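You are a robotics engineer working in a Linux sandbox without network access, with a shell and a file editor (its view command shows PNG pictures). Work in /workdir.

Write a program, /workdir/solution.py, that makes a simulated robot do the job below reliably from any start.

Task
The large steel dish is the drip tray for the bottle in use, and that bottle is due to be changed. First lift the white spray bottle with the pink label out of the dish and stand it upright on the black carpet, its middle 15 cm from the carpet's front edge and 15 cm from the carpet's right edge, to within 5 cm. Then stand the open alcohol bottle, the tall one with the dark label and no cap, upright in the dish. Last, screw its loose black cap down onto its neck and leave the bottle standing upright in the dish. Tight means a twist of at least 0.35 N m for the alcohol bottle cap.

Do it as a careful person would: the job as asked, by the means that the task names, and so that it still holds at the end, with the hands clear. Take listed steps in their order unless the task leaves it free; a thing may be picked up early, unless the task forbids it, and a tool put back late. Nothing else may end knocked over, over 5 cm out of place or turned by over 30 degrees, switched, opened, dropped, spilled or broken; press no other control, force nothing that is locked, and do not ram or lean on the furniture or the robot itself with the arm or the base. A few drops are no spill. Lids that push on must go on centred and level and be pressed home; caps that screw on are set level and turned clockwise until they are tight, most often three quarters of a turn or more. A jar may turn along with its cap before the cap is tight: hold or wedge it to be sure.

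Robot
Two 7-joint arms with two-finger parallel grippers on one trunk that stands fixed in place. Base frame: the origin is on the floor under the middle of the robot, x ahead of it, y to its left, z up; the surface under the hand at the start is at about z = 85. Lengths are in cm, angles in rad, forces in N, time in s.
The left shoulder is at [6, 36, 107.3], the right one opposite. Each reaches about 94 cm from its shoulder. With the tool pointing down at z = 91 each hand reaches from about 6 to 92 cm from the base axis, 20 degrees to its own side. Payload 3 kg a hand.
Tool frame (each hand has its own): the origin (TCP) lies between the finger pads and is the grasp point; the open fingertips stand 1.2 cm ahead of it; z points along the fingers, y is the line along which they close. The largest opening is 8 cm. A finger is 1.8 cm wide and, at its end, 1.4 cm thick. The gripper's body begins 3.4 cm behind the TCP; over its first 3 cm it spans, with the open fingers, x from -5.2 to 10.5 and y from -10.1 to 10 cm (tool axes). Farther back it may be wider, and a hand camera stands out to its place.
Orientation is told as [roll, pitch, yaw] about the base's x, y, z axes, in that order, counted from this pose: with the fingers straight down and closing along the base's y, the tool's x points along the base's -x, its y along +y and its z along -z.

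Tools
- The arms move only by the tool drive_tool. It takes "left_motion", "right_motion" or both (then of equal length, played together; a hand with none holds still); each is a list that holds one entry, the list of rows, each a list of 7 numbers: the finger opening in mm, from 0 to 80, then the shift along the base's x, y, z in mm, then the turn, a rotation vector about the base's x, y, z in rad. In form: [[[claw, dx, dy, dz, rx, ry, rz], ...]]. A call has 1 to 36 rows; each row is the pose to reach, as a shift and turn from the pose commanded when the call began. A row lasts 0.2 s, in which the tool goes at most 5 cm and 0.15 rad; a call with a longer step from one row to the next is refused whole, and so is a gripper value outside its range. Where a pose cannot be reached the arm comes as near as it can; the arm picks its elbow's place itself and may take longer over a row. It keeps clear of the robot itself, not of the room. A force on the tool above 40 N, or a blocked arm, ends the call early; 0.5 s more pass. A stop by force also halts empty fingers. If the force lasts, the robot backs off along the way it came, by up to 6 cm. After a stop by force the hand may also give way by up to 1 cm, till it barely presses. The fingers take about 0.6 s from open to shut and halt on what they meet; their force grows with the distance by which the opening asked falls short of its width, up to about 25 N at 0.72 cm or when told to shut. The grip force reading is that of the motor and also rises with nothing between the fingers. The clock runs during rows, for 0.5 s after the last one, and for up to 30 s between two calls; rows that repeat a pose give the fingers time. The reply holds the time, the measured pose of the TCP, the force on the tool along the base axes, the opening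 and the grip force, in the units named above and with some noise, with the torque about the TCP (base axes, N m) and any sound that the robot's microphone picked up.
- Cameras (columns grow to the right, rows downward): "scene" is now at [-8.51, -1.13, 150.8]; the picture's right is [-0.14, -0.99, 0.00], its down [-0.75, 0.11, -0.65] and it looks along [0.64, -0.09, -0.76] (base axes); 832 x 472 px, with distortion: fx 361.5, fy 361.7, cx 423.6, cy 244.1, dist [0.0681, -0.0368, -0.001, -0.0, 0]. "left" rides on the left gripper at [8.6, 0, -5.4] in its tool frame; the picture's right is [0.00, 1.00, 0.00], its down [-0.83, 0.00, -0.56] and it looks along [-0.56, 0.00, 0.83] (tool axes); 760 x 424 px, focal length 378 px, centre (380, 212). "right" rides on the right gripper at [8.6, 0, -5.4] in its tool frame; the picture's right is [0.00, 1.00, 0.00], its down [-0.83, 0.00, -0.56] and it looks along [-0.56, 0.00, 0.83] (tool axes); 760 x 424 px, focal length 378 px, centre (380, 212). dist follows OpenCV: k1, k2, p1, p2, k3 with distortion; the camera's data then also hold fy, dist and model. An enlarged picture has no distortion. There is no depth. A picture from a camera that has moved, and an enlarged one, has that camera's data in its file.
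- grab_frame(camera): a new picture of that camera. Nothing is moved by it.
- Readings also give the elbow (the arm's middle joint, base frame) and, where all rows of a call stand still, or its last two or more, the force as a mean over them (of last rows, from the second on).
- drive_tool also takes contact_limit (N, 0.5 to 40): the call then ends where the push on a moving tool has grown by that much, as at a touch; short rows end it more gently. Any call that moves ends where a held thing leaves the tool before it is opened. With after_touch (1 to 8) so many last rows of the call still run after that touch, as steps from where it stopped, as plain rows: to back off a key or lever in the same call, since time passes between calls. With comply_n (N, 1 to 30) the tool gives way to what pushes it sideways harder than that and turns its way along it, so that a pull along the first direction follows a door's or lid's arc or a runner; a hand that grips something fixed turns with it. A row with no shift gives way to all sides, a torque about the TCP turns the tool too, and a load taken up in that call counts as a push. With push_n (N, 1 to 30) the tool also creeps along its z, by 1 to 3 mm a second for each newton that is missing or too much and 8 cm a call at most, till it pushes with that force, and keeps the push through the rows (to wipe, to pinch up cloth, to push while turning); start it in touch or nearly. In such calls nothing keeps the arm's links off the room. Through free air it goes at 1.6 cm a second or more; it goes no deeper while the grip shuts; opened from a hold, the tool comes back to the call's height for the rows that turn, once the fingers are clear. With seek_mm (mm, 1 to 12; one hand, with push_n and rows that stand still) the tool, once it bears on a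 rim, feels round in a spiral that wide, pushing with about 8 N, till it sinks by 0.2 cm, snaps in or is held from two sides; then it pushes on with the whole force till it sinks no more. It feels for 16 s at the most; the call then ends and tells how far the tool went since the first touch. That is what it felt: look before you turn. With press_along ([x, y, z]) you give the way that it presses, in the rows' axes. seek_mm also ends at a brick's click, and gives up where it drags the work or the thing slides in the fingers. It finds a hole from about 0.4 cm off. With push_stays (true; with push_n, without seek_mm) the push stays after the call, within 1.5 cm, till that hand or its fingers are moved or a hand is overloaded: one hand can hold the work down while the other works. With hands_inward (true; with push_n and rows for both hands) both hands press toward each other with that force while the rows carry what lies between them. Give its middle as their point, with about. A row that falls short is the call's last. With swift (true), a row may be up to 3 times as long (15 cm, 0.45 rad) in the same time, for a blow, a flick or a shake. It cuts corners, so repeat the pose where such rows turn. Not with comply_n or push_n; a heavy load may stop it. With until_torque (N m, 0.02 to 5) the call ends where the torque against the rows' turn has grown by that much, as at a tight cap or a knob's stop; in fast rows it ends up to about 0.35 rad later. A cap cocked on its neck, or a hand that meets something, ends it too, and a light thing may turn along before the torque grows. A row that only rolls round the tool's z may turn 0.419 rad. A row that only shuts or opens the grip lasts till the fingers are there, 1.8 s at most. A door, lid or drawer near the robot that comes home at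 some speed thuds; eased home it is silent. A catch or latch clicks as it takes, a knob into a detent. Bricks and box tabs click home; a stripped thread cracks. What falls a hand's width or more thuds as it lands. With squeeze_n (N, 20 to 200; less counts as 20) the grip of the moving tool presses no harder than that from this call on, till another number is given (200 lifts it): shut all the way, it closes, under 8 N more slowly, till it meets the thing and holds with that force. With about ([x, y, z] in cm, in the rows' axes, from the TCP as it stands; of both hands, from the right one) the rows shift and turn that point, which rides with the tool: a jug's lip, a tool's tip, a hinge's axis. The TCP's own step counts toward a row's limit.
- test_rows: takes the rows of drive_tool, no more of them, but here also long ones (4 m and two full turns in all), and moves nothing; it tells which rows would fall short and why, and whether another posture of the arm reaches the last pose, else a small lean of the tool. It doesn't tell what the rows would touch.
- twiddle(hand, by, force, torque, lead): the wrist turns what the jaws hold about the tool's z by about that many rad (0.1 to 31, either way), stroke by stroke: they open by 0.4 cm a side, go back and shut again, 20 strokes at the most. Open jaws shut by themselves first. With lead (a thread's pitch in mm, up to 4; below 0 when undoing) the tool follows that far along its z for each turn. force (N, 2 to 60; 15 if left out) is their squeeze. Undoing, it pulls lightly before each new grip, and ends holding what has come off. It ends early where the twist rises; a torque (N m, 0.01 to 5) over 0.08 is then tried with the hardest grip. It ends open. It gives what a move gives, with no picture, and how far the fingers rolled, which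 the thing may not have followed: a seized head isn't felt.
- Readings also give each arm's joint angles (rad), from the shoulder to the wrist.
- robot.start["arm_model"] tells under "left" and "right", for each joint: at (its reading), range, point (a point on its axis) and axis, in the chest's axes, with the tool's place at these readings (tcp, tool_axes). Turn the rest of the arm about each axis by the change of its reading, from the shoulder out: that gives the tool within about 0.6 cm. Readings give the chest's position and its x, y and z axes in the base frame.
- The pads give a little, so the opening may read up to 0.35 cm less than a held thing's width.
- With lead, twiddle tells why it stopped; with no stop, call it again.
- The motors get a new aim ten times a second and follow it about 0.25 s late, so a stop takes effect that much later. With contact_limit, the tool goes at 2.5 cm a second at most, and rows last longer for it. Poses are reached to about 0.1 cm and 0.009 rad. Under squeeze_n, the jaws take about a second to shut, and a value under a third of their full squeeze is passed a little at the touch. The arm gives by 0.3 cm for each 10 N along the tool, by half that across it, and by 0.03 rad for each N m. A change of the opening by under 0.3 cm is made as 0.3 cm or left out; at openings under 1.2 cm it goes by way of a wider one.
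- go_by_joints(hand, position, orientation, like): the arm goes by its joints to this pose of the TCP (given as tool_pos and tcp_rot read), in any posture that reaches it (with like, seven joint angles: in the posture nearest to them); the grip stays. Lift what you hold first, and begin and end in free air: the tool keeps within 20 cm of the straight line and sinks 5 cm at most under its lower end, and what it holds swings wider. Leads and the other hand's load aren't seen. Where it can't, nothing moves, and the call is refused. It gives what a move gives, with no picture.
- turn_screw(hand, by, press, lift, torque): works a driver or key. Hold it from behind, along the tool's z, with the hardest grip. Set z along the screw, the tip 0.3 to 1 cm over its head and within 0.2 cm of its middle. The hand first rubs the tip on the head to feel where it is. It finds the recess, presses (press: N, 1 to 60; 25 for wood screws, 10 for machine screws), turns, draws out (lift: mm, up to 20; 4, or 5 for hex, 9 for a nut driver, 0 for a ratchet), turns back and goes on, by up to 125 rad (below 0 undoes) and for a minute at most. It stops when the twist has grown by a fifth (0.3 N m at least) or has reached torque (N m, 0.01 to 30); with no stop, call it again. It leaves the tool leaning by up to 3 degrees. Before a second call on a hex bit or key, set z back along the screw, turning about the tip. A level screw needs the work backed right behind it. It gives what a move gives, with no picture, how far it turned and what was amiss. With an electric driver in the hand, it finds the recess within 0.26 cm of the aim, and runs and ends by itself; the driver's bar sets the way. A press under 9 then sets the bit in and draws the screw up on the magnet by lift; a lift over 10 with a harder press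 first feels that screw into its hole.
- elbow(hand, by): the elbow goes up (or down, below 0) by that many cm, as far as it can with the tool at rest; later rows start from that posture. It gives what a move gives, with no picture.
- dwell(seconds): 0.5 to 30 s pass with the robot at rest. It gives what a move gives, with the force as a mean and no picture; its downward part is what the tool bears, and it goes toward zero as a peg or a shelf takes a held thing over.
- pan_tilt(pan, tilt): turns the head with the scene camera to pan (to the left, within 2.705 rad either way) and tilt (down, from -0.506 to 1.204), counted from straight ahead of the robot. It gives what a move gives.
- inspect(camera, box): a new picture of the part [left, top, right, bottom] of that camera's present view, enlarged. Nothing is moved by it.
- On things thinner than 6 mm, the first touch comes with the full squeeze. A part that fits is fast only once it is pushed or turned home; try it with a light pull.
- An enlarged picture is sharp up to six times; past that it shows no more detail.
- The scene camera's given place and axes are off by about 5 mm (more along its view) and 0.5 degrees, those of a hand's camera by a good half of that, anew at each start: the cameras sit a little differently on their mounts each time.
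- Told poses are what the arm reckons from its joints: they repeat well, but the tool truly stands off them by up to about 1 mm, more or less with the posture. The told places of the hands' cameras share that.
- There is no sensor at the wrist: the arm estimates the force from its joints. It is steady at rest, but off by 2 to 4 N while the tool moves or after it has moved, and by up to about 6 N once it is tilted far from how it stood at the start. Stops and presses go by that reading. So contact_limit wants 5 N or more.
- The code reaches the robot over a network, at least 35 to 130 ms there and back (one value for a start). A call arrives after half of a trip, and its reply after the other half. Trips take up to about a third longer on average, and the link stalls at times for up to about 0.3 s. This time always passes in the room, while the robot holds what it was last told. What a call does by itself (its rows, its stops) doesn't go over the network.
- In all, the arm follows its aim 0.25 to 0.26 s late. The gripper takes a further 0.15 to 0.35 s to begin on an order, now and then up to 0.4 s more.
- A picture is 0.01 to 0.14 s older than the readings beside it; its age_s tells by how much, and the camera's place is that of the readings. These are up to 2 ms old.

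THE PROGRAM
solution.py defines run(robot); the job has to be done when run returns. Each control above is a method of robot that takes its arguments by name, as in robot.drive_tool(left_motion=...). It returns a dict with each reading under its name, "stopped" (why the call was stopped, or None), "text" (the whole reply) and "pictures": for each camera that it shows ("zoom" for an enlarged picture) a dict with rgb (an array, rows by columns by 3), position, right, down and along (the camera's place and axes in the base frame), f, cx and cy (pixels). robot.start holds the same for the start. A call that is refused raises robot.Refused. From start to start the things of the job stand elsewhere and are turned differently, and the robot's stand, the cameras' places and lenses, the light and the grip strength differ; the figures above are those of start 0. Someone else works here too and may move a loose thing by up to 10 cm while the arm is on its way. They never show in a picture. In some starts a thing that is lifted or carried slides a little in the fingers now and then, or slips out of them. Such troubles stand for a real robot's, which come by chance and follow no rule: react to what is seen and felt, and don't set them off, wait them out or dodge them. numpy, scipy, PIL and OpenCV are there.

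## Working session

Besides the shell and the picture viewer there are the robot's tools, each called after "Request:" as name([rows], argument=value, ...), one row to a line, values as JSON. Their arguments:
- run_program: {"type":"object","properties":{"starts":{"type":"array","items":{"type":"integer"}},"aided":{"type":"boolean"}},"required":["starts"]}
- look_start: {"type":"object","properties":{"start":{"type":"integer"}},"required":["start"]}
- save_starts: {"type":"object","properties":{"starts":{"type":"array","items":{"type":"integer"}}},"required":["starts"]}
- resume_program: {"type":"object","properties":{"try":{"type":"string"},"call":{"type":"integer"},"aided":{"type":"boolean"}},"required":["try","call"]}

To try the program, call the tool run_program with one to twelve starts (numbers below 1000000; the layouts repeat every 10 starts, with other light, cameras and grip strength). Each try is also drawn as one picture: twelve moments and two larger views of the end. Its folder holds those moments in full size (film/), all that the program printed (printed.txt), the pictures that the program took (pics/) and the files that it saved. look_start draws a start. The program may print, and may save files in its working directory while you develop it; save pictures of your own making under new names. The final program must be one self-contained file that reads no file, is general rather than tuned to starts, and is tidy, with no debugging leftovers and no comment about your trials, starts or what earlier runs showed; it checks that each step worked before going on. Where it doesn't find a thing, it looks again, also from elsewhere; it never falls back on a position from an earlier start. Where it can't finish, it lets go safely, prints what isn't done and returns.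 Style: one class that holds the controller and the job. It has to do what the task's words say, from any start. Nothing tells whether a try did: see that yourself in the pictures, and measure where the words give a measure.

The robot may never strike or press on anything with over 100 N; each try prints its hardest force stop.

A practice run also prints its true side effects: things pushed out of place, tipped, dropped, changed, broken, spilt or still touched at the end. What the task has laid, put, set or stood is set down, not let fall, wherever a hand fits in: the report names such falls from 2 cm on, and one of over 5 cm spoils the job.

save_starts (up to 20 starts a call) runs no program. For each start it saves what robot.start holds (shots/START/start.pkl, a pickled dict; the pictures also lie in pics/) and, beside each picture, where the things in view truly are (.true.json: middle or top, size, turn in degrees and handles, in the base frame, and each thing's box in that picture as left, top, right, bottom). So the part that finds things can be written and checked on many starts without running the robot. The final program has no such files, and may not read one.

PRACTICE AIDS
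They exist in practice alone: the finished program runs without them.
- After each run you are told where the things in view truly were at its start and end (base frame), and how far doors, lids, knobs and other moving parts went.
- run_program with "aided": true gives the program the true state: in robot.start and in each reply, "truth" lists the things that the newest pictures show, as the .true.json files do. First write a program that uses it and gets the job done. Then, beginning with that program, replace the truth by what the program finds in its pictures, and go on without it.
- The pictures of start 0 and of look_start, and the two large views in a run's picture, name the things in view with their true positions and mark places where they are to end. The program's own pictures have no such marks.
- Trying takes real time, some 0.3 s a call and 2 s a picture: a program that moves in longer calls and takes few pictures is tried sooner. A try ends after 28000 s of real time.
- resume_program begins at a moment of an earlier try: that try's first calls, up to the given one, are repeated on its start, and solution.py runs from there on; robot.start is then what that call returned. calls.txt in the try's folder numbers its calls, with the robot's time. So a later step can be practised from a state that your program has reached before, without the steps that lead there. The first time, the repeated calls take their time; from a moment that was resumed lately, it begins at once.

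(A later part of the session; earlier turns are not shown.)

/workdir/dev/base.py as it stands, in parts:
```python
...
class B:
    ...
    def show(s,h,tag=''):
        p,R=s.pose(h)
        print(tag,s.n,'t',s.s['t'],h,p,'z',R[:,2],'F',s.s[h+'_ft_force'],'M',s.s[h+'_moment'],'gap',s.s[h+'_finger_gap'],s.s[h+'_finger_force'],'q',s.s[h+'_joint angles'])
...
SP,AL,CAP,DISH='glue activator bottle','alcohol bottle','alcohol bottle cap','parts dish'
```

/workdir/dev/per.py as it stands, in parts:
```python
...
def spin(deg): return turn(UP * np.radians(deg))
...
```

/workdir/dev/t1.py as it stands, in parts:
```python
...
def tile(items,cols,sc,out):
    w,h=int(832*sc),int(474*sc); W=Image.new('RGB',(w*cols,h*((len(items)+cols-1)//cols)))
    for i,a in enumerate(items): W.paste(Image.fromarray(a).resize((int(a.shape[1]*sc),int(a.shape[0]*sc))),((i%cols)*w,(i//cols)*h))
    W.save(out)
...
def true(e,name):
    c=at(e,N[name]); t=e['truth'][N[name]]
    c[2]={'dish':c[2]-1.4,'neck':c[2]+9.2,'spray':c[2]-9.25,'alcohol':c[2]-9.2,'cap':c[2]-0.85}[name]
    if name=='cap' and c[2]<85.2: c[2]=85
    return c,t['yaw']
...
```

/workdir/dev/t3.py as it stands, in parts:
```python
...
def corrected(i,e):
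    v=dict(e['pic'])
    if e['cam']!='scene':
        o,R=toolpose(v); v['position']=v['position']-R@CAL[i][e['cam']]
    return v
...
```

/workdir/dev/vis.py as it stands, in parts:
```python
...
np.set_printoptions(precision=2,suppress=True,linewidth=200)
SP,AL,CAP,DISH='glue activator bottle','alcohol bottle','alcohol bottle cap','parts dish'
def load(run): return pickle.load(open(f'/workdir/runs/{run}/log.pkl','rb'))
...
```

```bash
cd /workdir/dev; cut -c1-400 ../runs/008_start10/o.txt | head -40; cat > see.py <<'E'
import itertools

import cv2
import numpy as np
from scipy.spatial.transform import Rotation

UP = np.array([0.0, 0.0, 1.0])
TABLE, CARPET, DISH_FLOOR, DISH_RIM = 85.0, 85.6, 86.4, 89.2

# Shapes in cm from the middle of a thing's foot. A ring is (height, half width, corner radius).
# "sides" are runs of rings that make the silhouette, "near" rings show on the camera's side, "whole" rings all round.
SHAPES = {
    'spray bottle': dict(
        sides=[[(0.5, 2.82, 2.82), (14.8, 2.82, 2.82), (15.5, 2.55, 2.55), (16.87, 1.33, 1.33), (18.47, 1.33, 1.33)],
               [(19.0, 0.75, 0.75), (20.2, 0.75, 0.75)]],
        near=[(0.4, 2.8, 2.8), (14.82, 2.82, 2.82), (16.87, 1.33, 1.33), (19.0, 0.75, 0.75)],
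        whole=[(18.47, 1.33, 1.33)]),
    'alcohol bottle': dict(
        sides=[[(0.3, 2.28, 1.0), (14.4, 2.28, 1.0), (15.5, 1.95, 0.85), (16.9, 1.0, 0.42), (18.4, 1.0, 0.42)]],
        near=[(6.85, 2.28, 1.0), (7.1, 2.28, 1.0), (14.5, 2.28, 1.0)],
        whole=[(18.4, 1.02, 0.42)]),
    'neck': dict(whole=[(0.0, 1.04, 0.4), (0.0, 0.92, 0.32)]),
    'cap': dict(sides=[[(0.0, 1.65, 1.65), (1.6, 1.65, 1.65)]], near=[(0.0, 1.65, 1.65)], whole=[(1.7, 1.62, 1.62)]),
    'dish': dict(whole=[(4.2, 7.45, 7.45), (4.2, 7.2, 7.2)]),
    'fingers': dict(lines=[((0.88, 4.25, 1.0), (0.88, 5.35, 1.02)), ((0.88, 4.97, -0.4), (0.88, 4.94, 0.95)),
                           ((0.88, 5.47, -0.4), (0.88, 5.44, 0.95)), ((0.88, 4.2, -0.52), (0.88, 4.8, -0.52)),
                           ((0.88, 4.95, -0.72), (0.88, 5.46, -1.51)), ((0.88, 5.7, -0.68), (0.88, 6.2, -1.45)),
                           ((0.75, 4.84, -0.55), (-0.4, 4.82, -0.55))]),
}
# Colour bands of a thing: (colour, radius, lowest and highest level, shift toward the camera).
COLOURS = {
    'spray bottle': [('pink', 0.8, 9.5, 13.5, 2.6), ('pale', 0.5, 16.0, 18.0, 1.0), ('pale', 1.0, 4.0, 6.5, 2.6)],
    'alcohol bottle': [('dark', 1.0, 8.5, 13.0, 2.3), ('pale', 0.5, 15.5, 18.0, 1.0), ('pale', 1.0, 2.0, 5.0, 2.3),
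                       ('wood', 5.0, 0.0, 2.0, 0.0)],
    'cap': [('grey', 1.2, 1.2, 1.7, 0.0), ('dark', 0.3, 0.5, 1.0, 1.6), ('wood', 3.2, 0.5, 1.0, 0.0)],
    'dish': [('pale', 6.2, 2.5, 3.5, 0.0), ('pale', 4.5, 3.0, 4.0, 0.0), ('wood', 9.2, 1.5, 2.5, 0.0)],
}


class BottleChange:
    # ---------------------------------------------------------------- geometry

    @staticmethod
    def turn(axis, degrees):
        return Rotation.from_rotvec(np.radians(degrees) * np.asarray(axis)).as_matrix()

    @staticmethod
    def toward(heading):
        return np.array([np.cos(np.radians(heading)), np.sin(np.radians(heading)), 0.0])

    @staticmethod
    def heading_of(vector):
        return np.degrees(np.arctan2(vector[1], vector[0]))

    @staticmethod
    def project(view, points):
        ray = np.asarray(points, float) - view['position']
        depth = np.maximum(ray @ view['along'], 0.1)
        x, y = ray @ view['right'] / depth, ray @ view['down'] / depth
        if 'dist' in view:
            square = np.minimum(x * x + y * y, 2.0)
            gain = 1 + view['dist'][0] * square + view['dist'][1] * square ** 2
            x, y = x * gain, y * gain
        return np.stack([view['cx'] + view['f'] * x, view['cy'] + view.get('fy', view['f']) * y], -1)

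    @staticmethod
    def ring(height, half, corner, count=72):
        """Points and outward normals round a square with rounded corners (a circle if corner equals half)."""
        angle = (np.arange(count) + 0.5) * 2 * np.pi / count
        ray = np.c_[np.cos(angle), np.sin(angle)]
        edge = ray * half * 1.2
        for _ in range(4):
            point = ray * np.linalg.norm(edge, axis=1, keepdims=True)
            inner = np.clip(point, corner - half, half - corner)
            normal = (point - inner) / np.linalg.norm(point - inner, axis=1, keepdims=True)
            edge = inner + corner * normal
        return np.c_[edge, np.full(count, height)], np.c_[normal, np.zeros(count)]

    def outline(self, name, eye):
        """Points and directions of the edges that a thing shows to an eye, all in the thing's own frame."""
        shape, points, tangents = SHAPES[name], [], []
        for line in shape.get('lines', []):
            for a, b in (np.array(line), np.array(line) * [1, -1, 1]):
                points.append(np.linspace(a, b, 12))
                tangents.append(np.tile(b - a, (12, 1)))
        for ring in shape.get('near', []) + shape.get('whole', []):
            point, normal = self.ring(*ring)
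            sight = (eye - point)[:, :2]
            seen = (ring in shape['whole']) | ((normal[:, :2] * sight).sum(1) > 0.15 * np.linalg.norm(sight, axis=1))
            points.append(point[seen])
            tangents.append(np.cross(UP, normal[seen]))
        for side in shape.get('sides', []):
            for low, high in zip(side, side[1:]):
                (a, normal), (b, _) = self.ring(*low, 360), self.ring(*high, 360)
                facing = (np.cross(np.cross(UP, normal), b - a) * (eye - a)).sum(1) > 0
                steps = np.linspace(0, 1, int(3 * (high[0] - low[0])) + 4)[1:-1, None]
                for i in np.flatnonzero(facing != np.roll(facing, 1)):
                    points.append(a[i] + steps * (b[i] - a[i]))
                    tangents.append(np.tile(b[i] - a[i], (len(steps), 1)))
        return np.vstack(points), np.vstack(tangents)

    # ---------------------------------------------------------------- reading pictures

    @staticmethod
    def edge_distances(view):
        """For each of 16 directions, every pixel's distance to the nearest edge that runs that way."""
        if 'edges' not in view:
            image = cv2.GaussianBlur(np.sqrt(view['rgb'].astype(np.float32) + 4), (0, 0), 1.2)
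            gx, gy = cv2.Sobel(image, -1, 1, 0), cv2.Sobel(image, -1, 0, 1)
            xx, yy, xy = (gx * gx).sum(2), (gy * gy).sum(2), (gx * gy).sum(2)
            angle = 0.5 * np.arctan2(2 * xy, xx - yy)
            size = 100 * np.sqrt(0.5 * (xx + yy + np.hypot(2 * xy, xx - yy)))
            low = max(90.0, 1.8 * float(np.median(size)))
            thin = cv2.Canny(np.int16(size * np.cos(angle)), np.int16(size * np.sin(angle)), low, 1.6 * low,
                             L2gradient=True) > 0
            runs = [thin & (np.abs(np.sin(angle - k * np.pi / 16)) < 0.25) for k in range(16)]
            view['edges'] = np.minimum([cv2.distanceTransform(np.uint8(~run), cv2.DIST_L2, 5) for run in runs], 1e3)
        return view['edges']

    def match(self, view, name, place, axes, shifts, slack):
        """The share of a thing's outline that lies on edges of the picture, for each shift of its place."""
        points, tangents = self.outline(name, axes.T @ (view['position'] - place))
        points, tangents = place + points @ axes.T, tangents @ axes.T
        run = self.project(view, points + 0.01 * tangents) - self.project(view, points)
        way = np.round((np.arctan2(run[:, 1], run[:, 0]) / np.pi + 0.5) * 16).astype(int) % 16
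        edges = self.edge_distances(view)
        column, row = np.moveaxis(self.project(view, points + shifts[:, None]), -1, 0)
        inside = (column > 1) & (column < edges.shape[2] - 1) & (row > 1) & (row < edges.shape[1] - 1)
        gap = edges[way, np.where(inside, row, 0).astype(int), np.where(inside, column, 0).astype(int)]
        return (inside / (1 + (gap / slack) ** 2)).sum(1) / np.maximum(inside.sum(1), 0.6 * len(points))

    def fit(self, view, name, place, axes, reach, lines=np.eye(3)[:2], turns=(0,), about=UP, pivot=0.0):
        """Shifts a shape along some lines and turns it about a point on its axis until it lies best on the edges.

        Returns its place, its axes and how far the match stands out from that of the places round it (0 to 1)."""
        def grid(span, step):
            counts = np.round(np.broadcast_to(span, len(lines)) / step).astype(int)
            return step * np.array(list(itertools.product(*[range(-n, n + 1) for n in counts]))) @ lines

        def posed(angle):
            turned = self.turn(about, angle) @ axes
            return place + pivot * (axes[:, 2] - turned[:, 2]), turned

        pixel = np.linalg.norm(place - view['position']) / view['f']
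        step, pitch = max(2.5 * pixel, np.max(reach) / 25), np.ptp(turns) / max(len(turns) - 1, 1)
        shifts = coarse = grid(reach, step)
        for _ in range(5):
            slack = max(1.5, 0.6 * step / pixel)
            scores = np.array([self.match(view, name, *posed(angle), shifts, slack) for angle in turns])
            best_turn, best_shift = np.unravel_index(scores.argmax(), scores.shape)
            angle, shift = turns[best_turn], shifts[best_shift]
            step, pitch = step / 2, pitch / 2
            turns, shifts = np.unique(angle + pitch * np.arange(-2, 3)), shift + grid(3 * step, step)
        place, axes = posed(angle)
        chance = np.median(self.match(view, name, place, axes, coarse[::5], slack))
        return place + shift, axes, (scores.max() - chance) / (1 - chance)

    @staticmethod
    def colour_masks(view):
        """Sorts the pixels by colour, with the bench's wood as the white balance."""
        rgb = cv2.GaussianBlur(view['rgb'].astype(np.float32), (0, 0), 0.8) + 3
        warm = rgb[(rgb[..., 0] > 1.45 * rgb[..., 2]) & (rgb[..., 1] > 0.65 * rgb[..., 0])]
        if len(warm) > 1000:
            rgb *= [200, 160, 110] / np.median(warm[warm[:, 1] >= np.median(warm[:, 1])], axis=0)
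        red, green, blue = np.moveaxis(rgb, -1, 0)
        grey = red < 1.5 * blue
        return dict(pink=(red > 1.9 * green) & (blue > 0.95 * green), dark=(green < 45) & (red < 60), grey=grey,
                    pale=grey & (green > 52), black=grey & (green < 85), wood=~grey & (green > 45))

    def share(self, view, mask, points):
        """The share of each set of points that falls on a mask."""
        column, row = np.moveaxis(self.project(view, points).astype(int), -1, 0)
        inside = (column >= 0) & (column < mask.shape[1]) & (row >= 0) & (row < mask.shape[0])
        return (inside & mask[row * inside, column * inside]).mean(-1)

    def candidates(self, view, name):
        """The places on the bench where a thing's colours show, best first."""
        feet = np.stack(np.meshgrid(np.arange(18, 80, 0.5), np.arange(-50, 45, 0.5), [TABLE], indexing='ij'), -1)
        if name != 'dish':
            feet[..., 2] = self.ground(feet)
        sight = (view['position'] - feet) * [1, 1, 0]
        sight /= np.linalg.norm(sight, axis=-1, keepdims=True) + 1e-6
        masks, score = self.colour_masks(view), 0.0
        for colour, radius, low, high, shift in COLOURS[name]:
            band = np.vstack([self.ring(height, radius, radius, 12)[0] for height in np.linspace(low, high, 3)])
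            score += self.share(view, masks[colour], feet + shift * sight + band) / len(COLOURS[name])
        score = cv2.GaussianBlur(score, (0, 0), 1.0)
        peaks = (score == cv2.dilate(score, np.ones((11, 11)))) & (score > 0.5)
        self.sc=np.sort(score[peaks])[::-1]
        return feet[peaks][np.argsort(-score[peaks]), 0]

    def carpet_corner(self, view):
        """The carpet's front right corner, its axes along the two edges, and how well those edges show."""
        corners = np.stack(np.meshgrid(np.arange(30, 80, 0.6), np.arange(-45, 20, 0.6), [CARPET], indexing='ij'), -1)
        masks, run, found = self.colour_masks(view), np.arange(2.0, 40.0, 1.5)[:, None], []
        for angle in range(-12, 13, 3):
            axes, score = self.turn(UP, angle), 0.0
            for colour, inset in (('black', 1.0), ('wood', -1.0)):
                edges = np.r_[run * [1, 0, 0] + [0, inset, 0], run * [0, 1, 0] + [inset, 0, 0]]
                score += self.share(view, masks[colour], corners + edges @ axes.T) / 2
            score = cv2.GaussianBlur(score, (0, 0), 1.0)
            found.append((corners.reshape(-1, 3)[score.argmax()], axes, score.max()))
        return max(found, key=lambda entry: entry[2])

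    def ground(self, places):
        """The height of what lies under some places: the dish's floor, the carpet or the bare bench."""
        places = np.asarray(places)
        height = np.full(places.shape[:-1], TABLE)
        if 'carpet' in self.place:
            height[(((places - self.place['carpet']) @ self.axes['carpet'])[..., :2] > 0).all(-1)] = CARPET
        if 'dish' in self.place:
            height[np.linalg.norm((places - self.place['dish'])[..., :2], axis=-1) < 6] = DISH_FLOOR
        return height
E
cat > t9.py <<'E'
from t3 import *
import see
b=see.BottleChange(); NN={'spray bottle':'spray','alcohol bottle':'alcohol','cap':'cap','dish':'dish','neck':'neck'}
if __name__=='__main__':
  for tag in ('survey','survey2','survey3'):
   for name in ('carpet','spray bottle','alcohol bottle','cap','dish'):
    out=[]; t0=time.time()
    if name=='carpet' and tag!='survey': continue
    for L in Ls:
        e=get(L,tag); v=e['pic']; b.place={'dish':true(e,'dish')[0],'carpet':true(get(L,'survey'),'dish')[0]+[12.8,3,.6]}; b.axes={'carpet':np.eye(3)}
        if name=='carpet':
            c,A,s=b.carpet_corner(v); out.append(f"{s:.2f}/{(c+A@[15,15,0]-b.place['carpet']-[15,15,0])[:2].round(1)}"); continue
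        c=true(e,NN[name])[0]
        C=b.candidates(v,name); d=np.linalg.norm((C-c)[:,:2],axis=1); k=np.flatnonzero(d<3); o=b.sc[d>=3]
        out.append(f"{k[0]}:{b.sc[k[0]]:.2f}/{o[0] if len(o) else 0:.2f}/{d[k[0]]:.1f}" if len(k) else '--')
    print(tag,name,round((time.time()-t0)/10,2),' '.join(out))
  rng=np.random.default_rng(0)
  for tag,k,name in [('z_'+SP,0,'spray bottle'),('z_'+AL,0,'alcohol bottle'),('z_'+CAP,0,'cap'),('z_'+SP,0,'dish'),('z_'+DISH,0,'dish'),('over_'+DISH,0,'dish'),('far_'+SP,0,'spray bottle'),('near_'+SP,0,'spray bottle'),('far_'+AL,0,'alcohol bottle'),('near_'+AL,0,'alcohol bottle'),('neck',2,'neck'),('far_'+CAP,0,'cap'),('near_'+CAP,0,'cap')]:
    T=[];F=[]
    for i,L in enumerate(Ls):
        e=get(L,tag,k); c,yaw=true(e,NN[name]); v=corrected(i,e); v.pop('edges',None); R=2.5 if name!='neck' else .9
        kw=dict(turns=np.arange(0,90,7.5)) if name=='alcohol bottle' else {}
        T.append(b.fit(v,name,c,spin(yaw if name=='neck' else 0),R,**kw)[2])
        F.append(max(b.fit(v,name,c+rng.uniform(5,9)*R/2.5*b.toward(rng.uniform(0,360)),spin(0),R,**kw)[2] for _ in range(3))); v.pop('edges',None)
    print(tag,name,'true',np.sort(T),'false',np.sort(F)[-4:])
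E
python t9.py
```

```text
  STOP drive_tool stopped in row 15 (left hand): the force on the tool changed by as much as was asked; the commanded pose now lies on the row's line, as far along as the tool got
   > stopped in row 15 (left hand): the force on the tool changed by as much as was asked; the commanded pose now lies on the row's line, as far along as the tool got
    truth alcohol bottle cap [35.1, -19.9, 104.6] yaw -90.0 tilt 0
    truth alcohol bottle [35.1, -19.9, 95.6] yaw 120.0 tilt 0
[ 35.1  -19.9  105.16]
    truth alcohol bottle cap [35.1, -19.9, 104.6] yaw -90.0 tilt 0
    truth alcohol bottle cap [35.1, -19.9, 104.6] yaw -90.0 tilt 0
  STOP twiddle the twist at the wrist rose to the torque asked for
   > fingers rolled: 4.084
   > strokes: 3
   > stopped: the twist at the wrist rose to the torque asked for
0.35 155.5 [ 35.09 -19.9  104.92] [0.002, 0.0, 2.707] 4.97
    truth alcohol bottle cap [35.1, -19.9, 104.3] yaw 13.0 tilt 0
    truth alcohol bottle [35.1, -19.9, 95.6] yaw 120.0 tilt 0
  STOP twiddle the twist at the wrist rose to the torque asked for
   > fingers rolled: 0.017
   > strokes: 2
   > stopped: the twist at the wrist rose to the torque asked for
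0.45 168.5 [ 35.09 -19.92 104.95] [0.003, 0.004, 2.471] 5.04
    truth alcohol bottle cap [35.1, -19.9, 104.3] yaw 8.0 tilt 0
    truth alcohol bottle [35.1, -19.9, 95.6] yaw 120.0 tilt 0
  STOP twiddle the twist at the wrist rose to the torque asked for
   > fingers rolled: 0.017
   > strokes: 2
   > stopped: the twist at the wrist rose to the torque asked for
0.6 181.3 [ 35.13 -19.89 104.94] [0.004, 0.004, 2.248] 5.04
    truth alcohol bottle cap [35.1, -19.9, 104.3] yaw 3.0 tilt 0
    truth alcohol bottle [35.1, -19.9, 95.6] yaw 120.0 tilt 0
   > fingers rolled: 9.006
   > strokes: 4
0.8 227.6 [ 35.14 -19.81 105.27] [0.009, 0.01, 2.707] 4.93
    truth alcohol bottle cap [35.1, -19.7, 104.3] yaw -4.0 tilt 0
    truth alcohol bottle [35.1, -19.8, 95.6] yaw 116.0 tilt 0
  STOP twiddle the grip shut on nothing
   > fingers rolled: 6.37
   > strokes: 3
   > stopped: the grip shut on nothing
1.1 273.8 [ 37.02 -19.62 105.77] [0.014, 0.03, -3.091] 0.0
    truth alcohol bottle cap [34.6, -19.3, 104.5] yaw 0.0 tilt 4
    truth alcohol bottle [35.0, -19.7, 95.8] yaw 120.0 tilt 4
survey carpet 0.71 0.88/[-0.6  0.4] 0.89/[-0.2  0.2] 0.88/[-0.6 -1. ] 0.87/[-0.2  0.2] 0.87/[0.2 0.2] 0.87/[-0.2  1. ] 0.89/[-0.2  0.2] 0.87/[-1.6  0.2] 0.86/[-0.4  0.8] 0.90/[0.6 0.2]
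survey spray bottle 0.21 0:0.92/0.62/0.2 0:0.94/0.64/0.3 0:0.93/0.64/1.0 0:0.94/0.65/0.6 0:0.93/0.66/0.3 0:0.93/0.65/0.8 0:0.93/0.63/0.5 0:0.94/0.65/1.2 0:0.93/0.65/0.3 0:0.92/0.61/0.9
survey alcohol bottle 0.31 0:0.88/0.65/0.2 0:0.91/0.70/0.7 0:0.89/0.62/1.3 0:0.89/0.70/0.2 0:0.94/0.68/0.2 0:0.91/0.64/0.4 0:0.86/0.69/0.1 0:0.92/0.69/0.8 0:0.92/0.68/0.4 0:0.89/0.61/0.9
survey cap 0.23 0:0.81/0.75/0.0 0:0.82/0.79/0.7 0:0.85/0.77/0.5 3:0.73/0.76/0.5 0:0.84/0.76/0.5 0:0.84/0.78/0.7 0:0.79/0.77/0.5 0:0.83/0.74/0.7 0:0.83/0.79/0.7 0:0.84/0.78/1.0
survey dish 0.24 0:0.73/0.63/0.5 0:0.81/0.65/1.3 0:0.78/0.65/1.5 0:0.80/0.78/1.6 0:0.81/0.69/1.3 0:0.73/0.66/0.3 0:0.79/0.66/1.0 0:0.84/0.67/1.0 0:0.83/0.70/1.6 0:0.78/0.63/0.9
survey2 spray bottle 0.23 0:0.89/0.67/0.4 0:0.89/0.67/1.2 0:0.91/0.67/0.7 0:0.90/0.67/1.6 0:0.90/0.67/1.7 0:0.89/0.67/1.7 0:0.87/0.67/1.3 58:0.65/0.67/2.0 0:0.92/0.67/1.7 0:0.89/0.67/1.8
survey2 alcohol bottle 0.31 0:0.88/0.66/0.2 0:0.89/0.69/0.7 0:0.89/0.66/1.3 0:0.90/0.69/0.2 0:0.94/0.65/0.2 0:0.90/0.72/0.4 0:0.82/0.66/0.1 0:0.92/0.67/0.8 0:0.93/0.72/0.4 0:0.88/0.68/0.9
survey2 cap 0.24 0:0.80/0.75/0.0 0:0.81/0.78/0.5 0:0.85/0.77/0.5 0:0.81/0.78/0.5 0:0.83/0.78/0.5 0:0.81/0.79/0.7 0:0.82/0.77/0.0 0:0.83/0.77/0.7 0:0.82/0.77/0.7 0:0.84/0.78/1.0
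survey2 dish 0.23 0:0.94/0.82/1.3 0:0.97/0.81/1.6 0:0.97/0.81/1.7 0:0.96/0.81/1.6 0:0.94/0.77/2.1 0:0.92/0.82/1.9 0:0.94/0.81/1.3 -- 0:0.96/0.78/1.9 0:0.94/0.80/2.1
survey3 spray bottle 0.24 0:0.88/0.67/0.4 0:0.89/0.67/1.2 0:0.91/0.67/0.7 0:0.89/0.67/1.9 0:0.90/0.67/1.7 0:0.91/0.67/1.7 0:0.88/0.67/1.3 -- 0:0.93/0.67/1.3 0:0.88/0.67/1.8
survey3 alcohol bottle 0.3 0:0.88/0.65/0.2 0:0.73/0.68/1.2 0:0.71/0.67/1.7 0:0.74/0.68/0.3 0:0.74/0.64/1.5 0:0.74/0.67/1.0 0:0.73/0.66/0.4 0:0.73/0.72/0.4 0:0.90/0.64/0.4 0:0.73/0.62/1.0
survey3 cap 0.24 0:0.80/0.75/0.0 0:0.81/0.78/0.5 0:0.84/0.78/0.5 0:0.83/0.78/0.5 0:0.83/0.76/0.5 0:0.81/0.78/0.7 0:0.81/0.78/0.5 0:0.82/0.75/0.7 0:0.83/0.79/0.7 0:0.82/0.80/1.0
survey3 dish 0.24 -- 7:0.59/0.78/1.3 7:0.58/0.79/1.5 9:0.57/0.77/2.0 7:0.58/0.78/1.4 -- 7:0.54/0.78/1.5 -- -- 6:0.54/0.79/2.1
z_glue activator bottle spray bottle true [0.55 0.55 0.56 0.6  0.62 0.64 0.64 0.66 0.67 0.68] false [0.16 0.17 0.19 0.19]
z_alcohol bottle alcohol bottle true [0.51 0.57 0.6  0.66 0.68 0.7  0.71 0.72 0.75 0.76] false [0.29 0.3  0.31 0.33]
z_alcohol bottle cap cap true [0.84 0.85 0.86 0.88 0.88 0.9  0.9  0.91 0.91 0.91] false [0.17 0.17 0.19 0.21]
z_glue activator bottle dish true [0.55 0.55 0.55 0.55 0.55 0.56 0.56 0.58 0.59 0.61] false [0.14 0.17 0.17 0.18]
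z_parts dish dish true [0.53 0.62 0.62 0.64 0.65 0.66 0.66 0.67 0.67 0.68] false [0.16 0.18 0.23 0.26]
over_parts dish dish true [0.37 0.42 0.51 0.53 0.54 0.54 0.55 0.56 0.57 0.63] false [0.15 0.16 0.21 0.23]
far_glue activator bottle spray bottle true [0.55 0.59 0.65 0.65 0.65 0.67 0.68 0.68 0.68 0.71] false [0.3  0.31 0.32 0.33]
near_glue activator bottle spray bottle true [0.58 0.58 0.6  0.61 0.63 0.66 0.67 0.69 0.7  0.7 ] false [0.25 0.25 0.28 0.32]
far_alcohol bottle alcohol bottle true [0.64 0.66 0.66 0.71 0.72 0.72 0.73 0.73 0.74 0.76] false [0.26 0.26 0.28 0.32]
near_alcohol bottle alcohol bottle true [0.61 0.67 0.72 0.72 0.74 0.74 0.76 0.76 0.77 0.77] false [0.35 0.35 0.36 0.41]
neck neck true [0.59 0.63 0.69 0.73 0.73 0.75 0.76 0.77 0.8  0.86] false [0.27 0.28 0.31 0.36]
far_alcohol bottle cap cap true [0.85 0.86 0.88 0.88 0.88 0.88 0.88 0.88 0.89 0.9 ] false [0.3  0.31 0.33 0.35]
near_alcohol bottle cap cap true [0.8  0.8  0.83 0.83 0.83 0.83 0.83 0.85 0.87 0.88] false [0.21 0.21 0.24 0.28]
```

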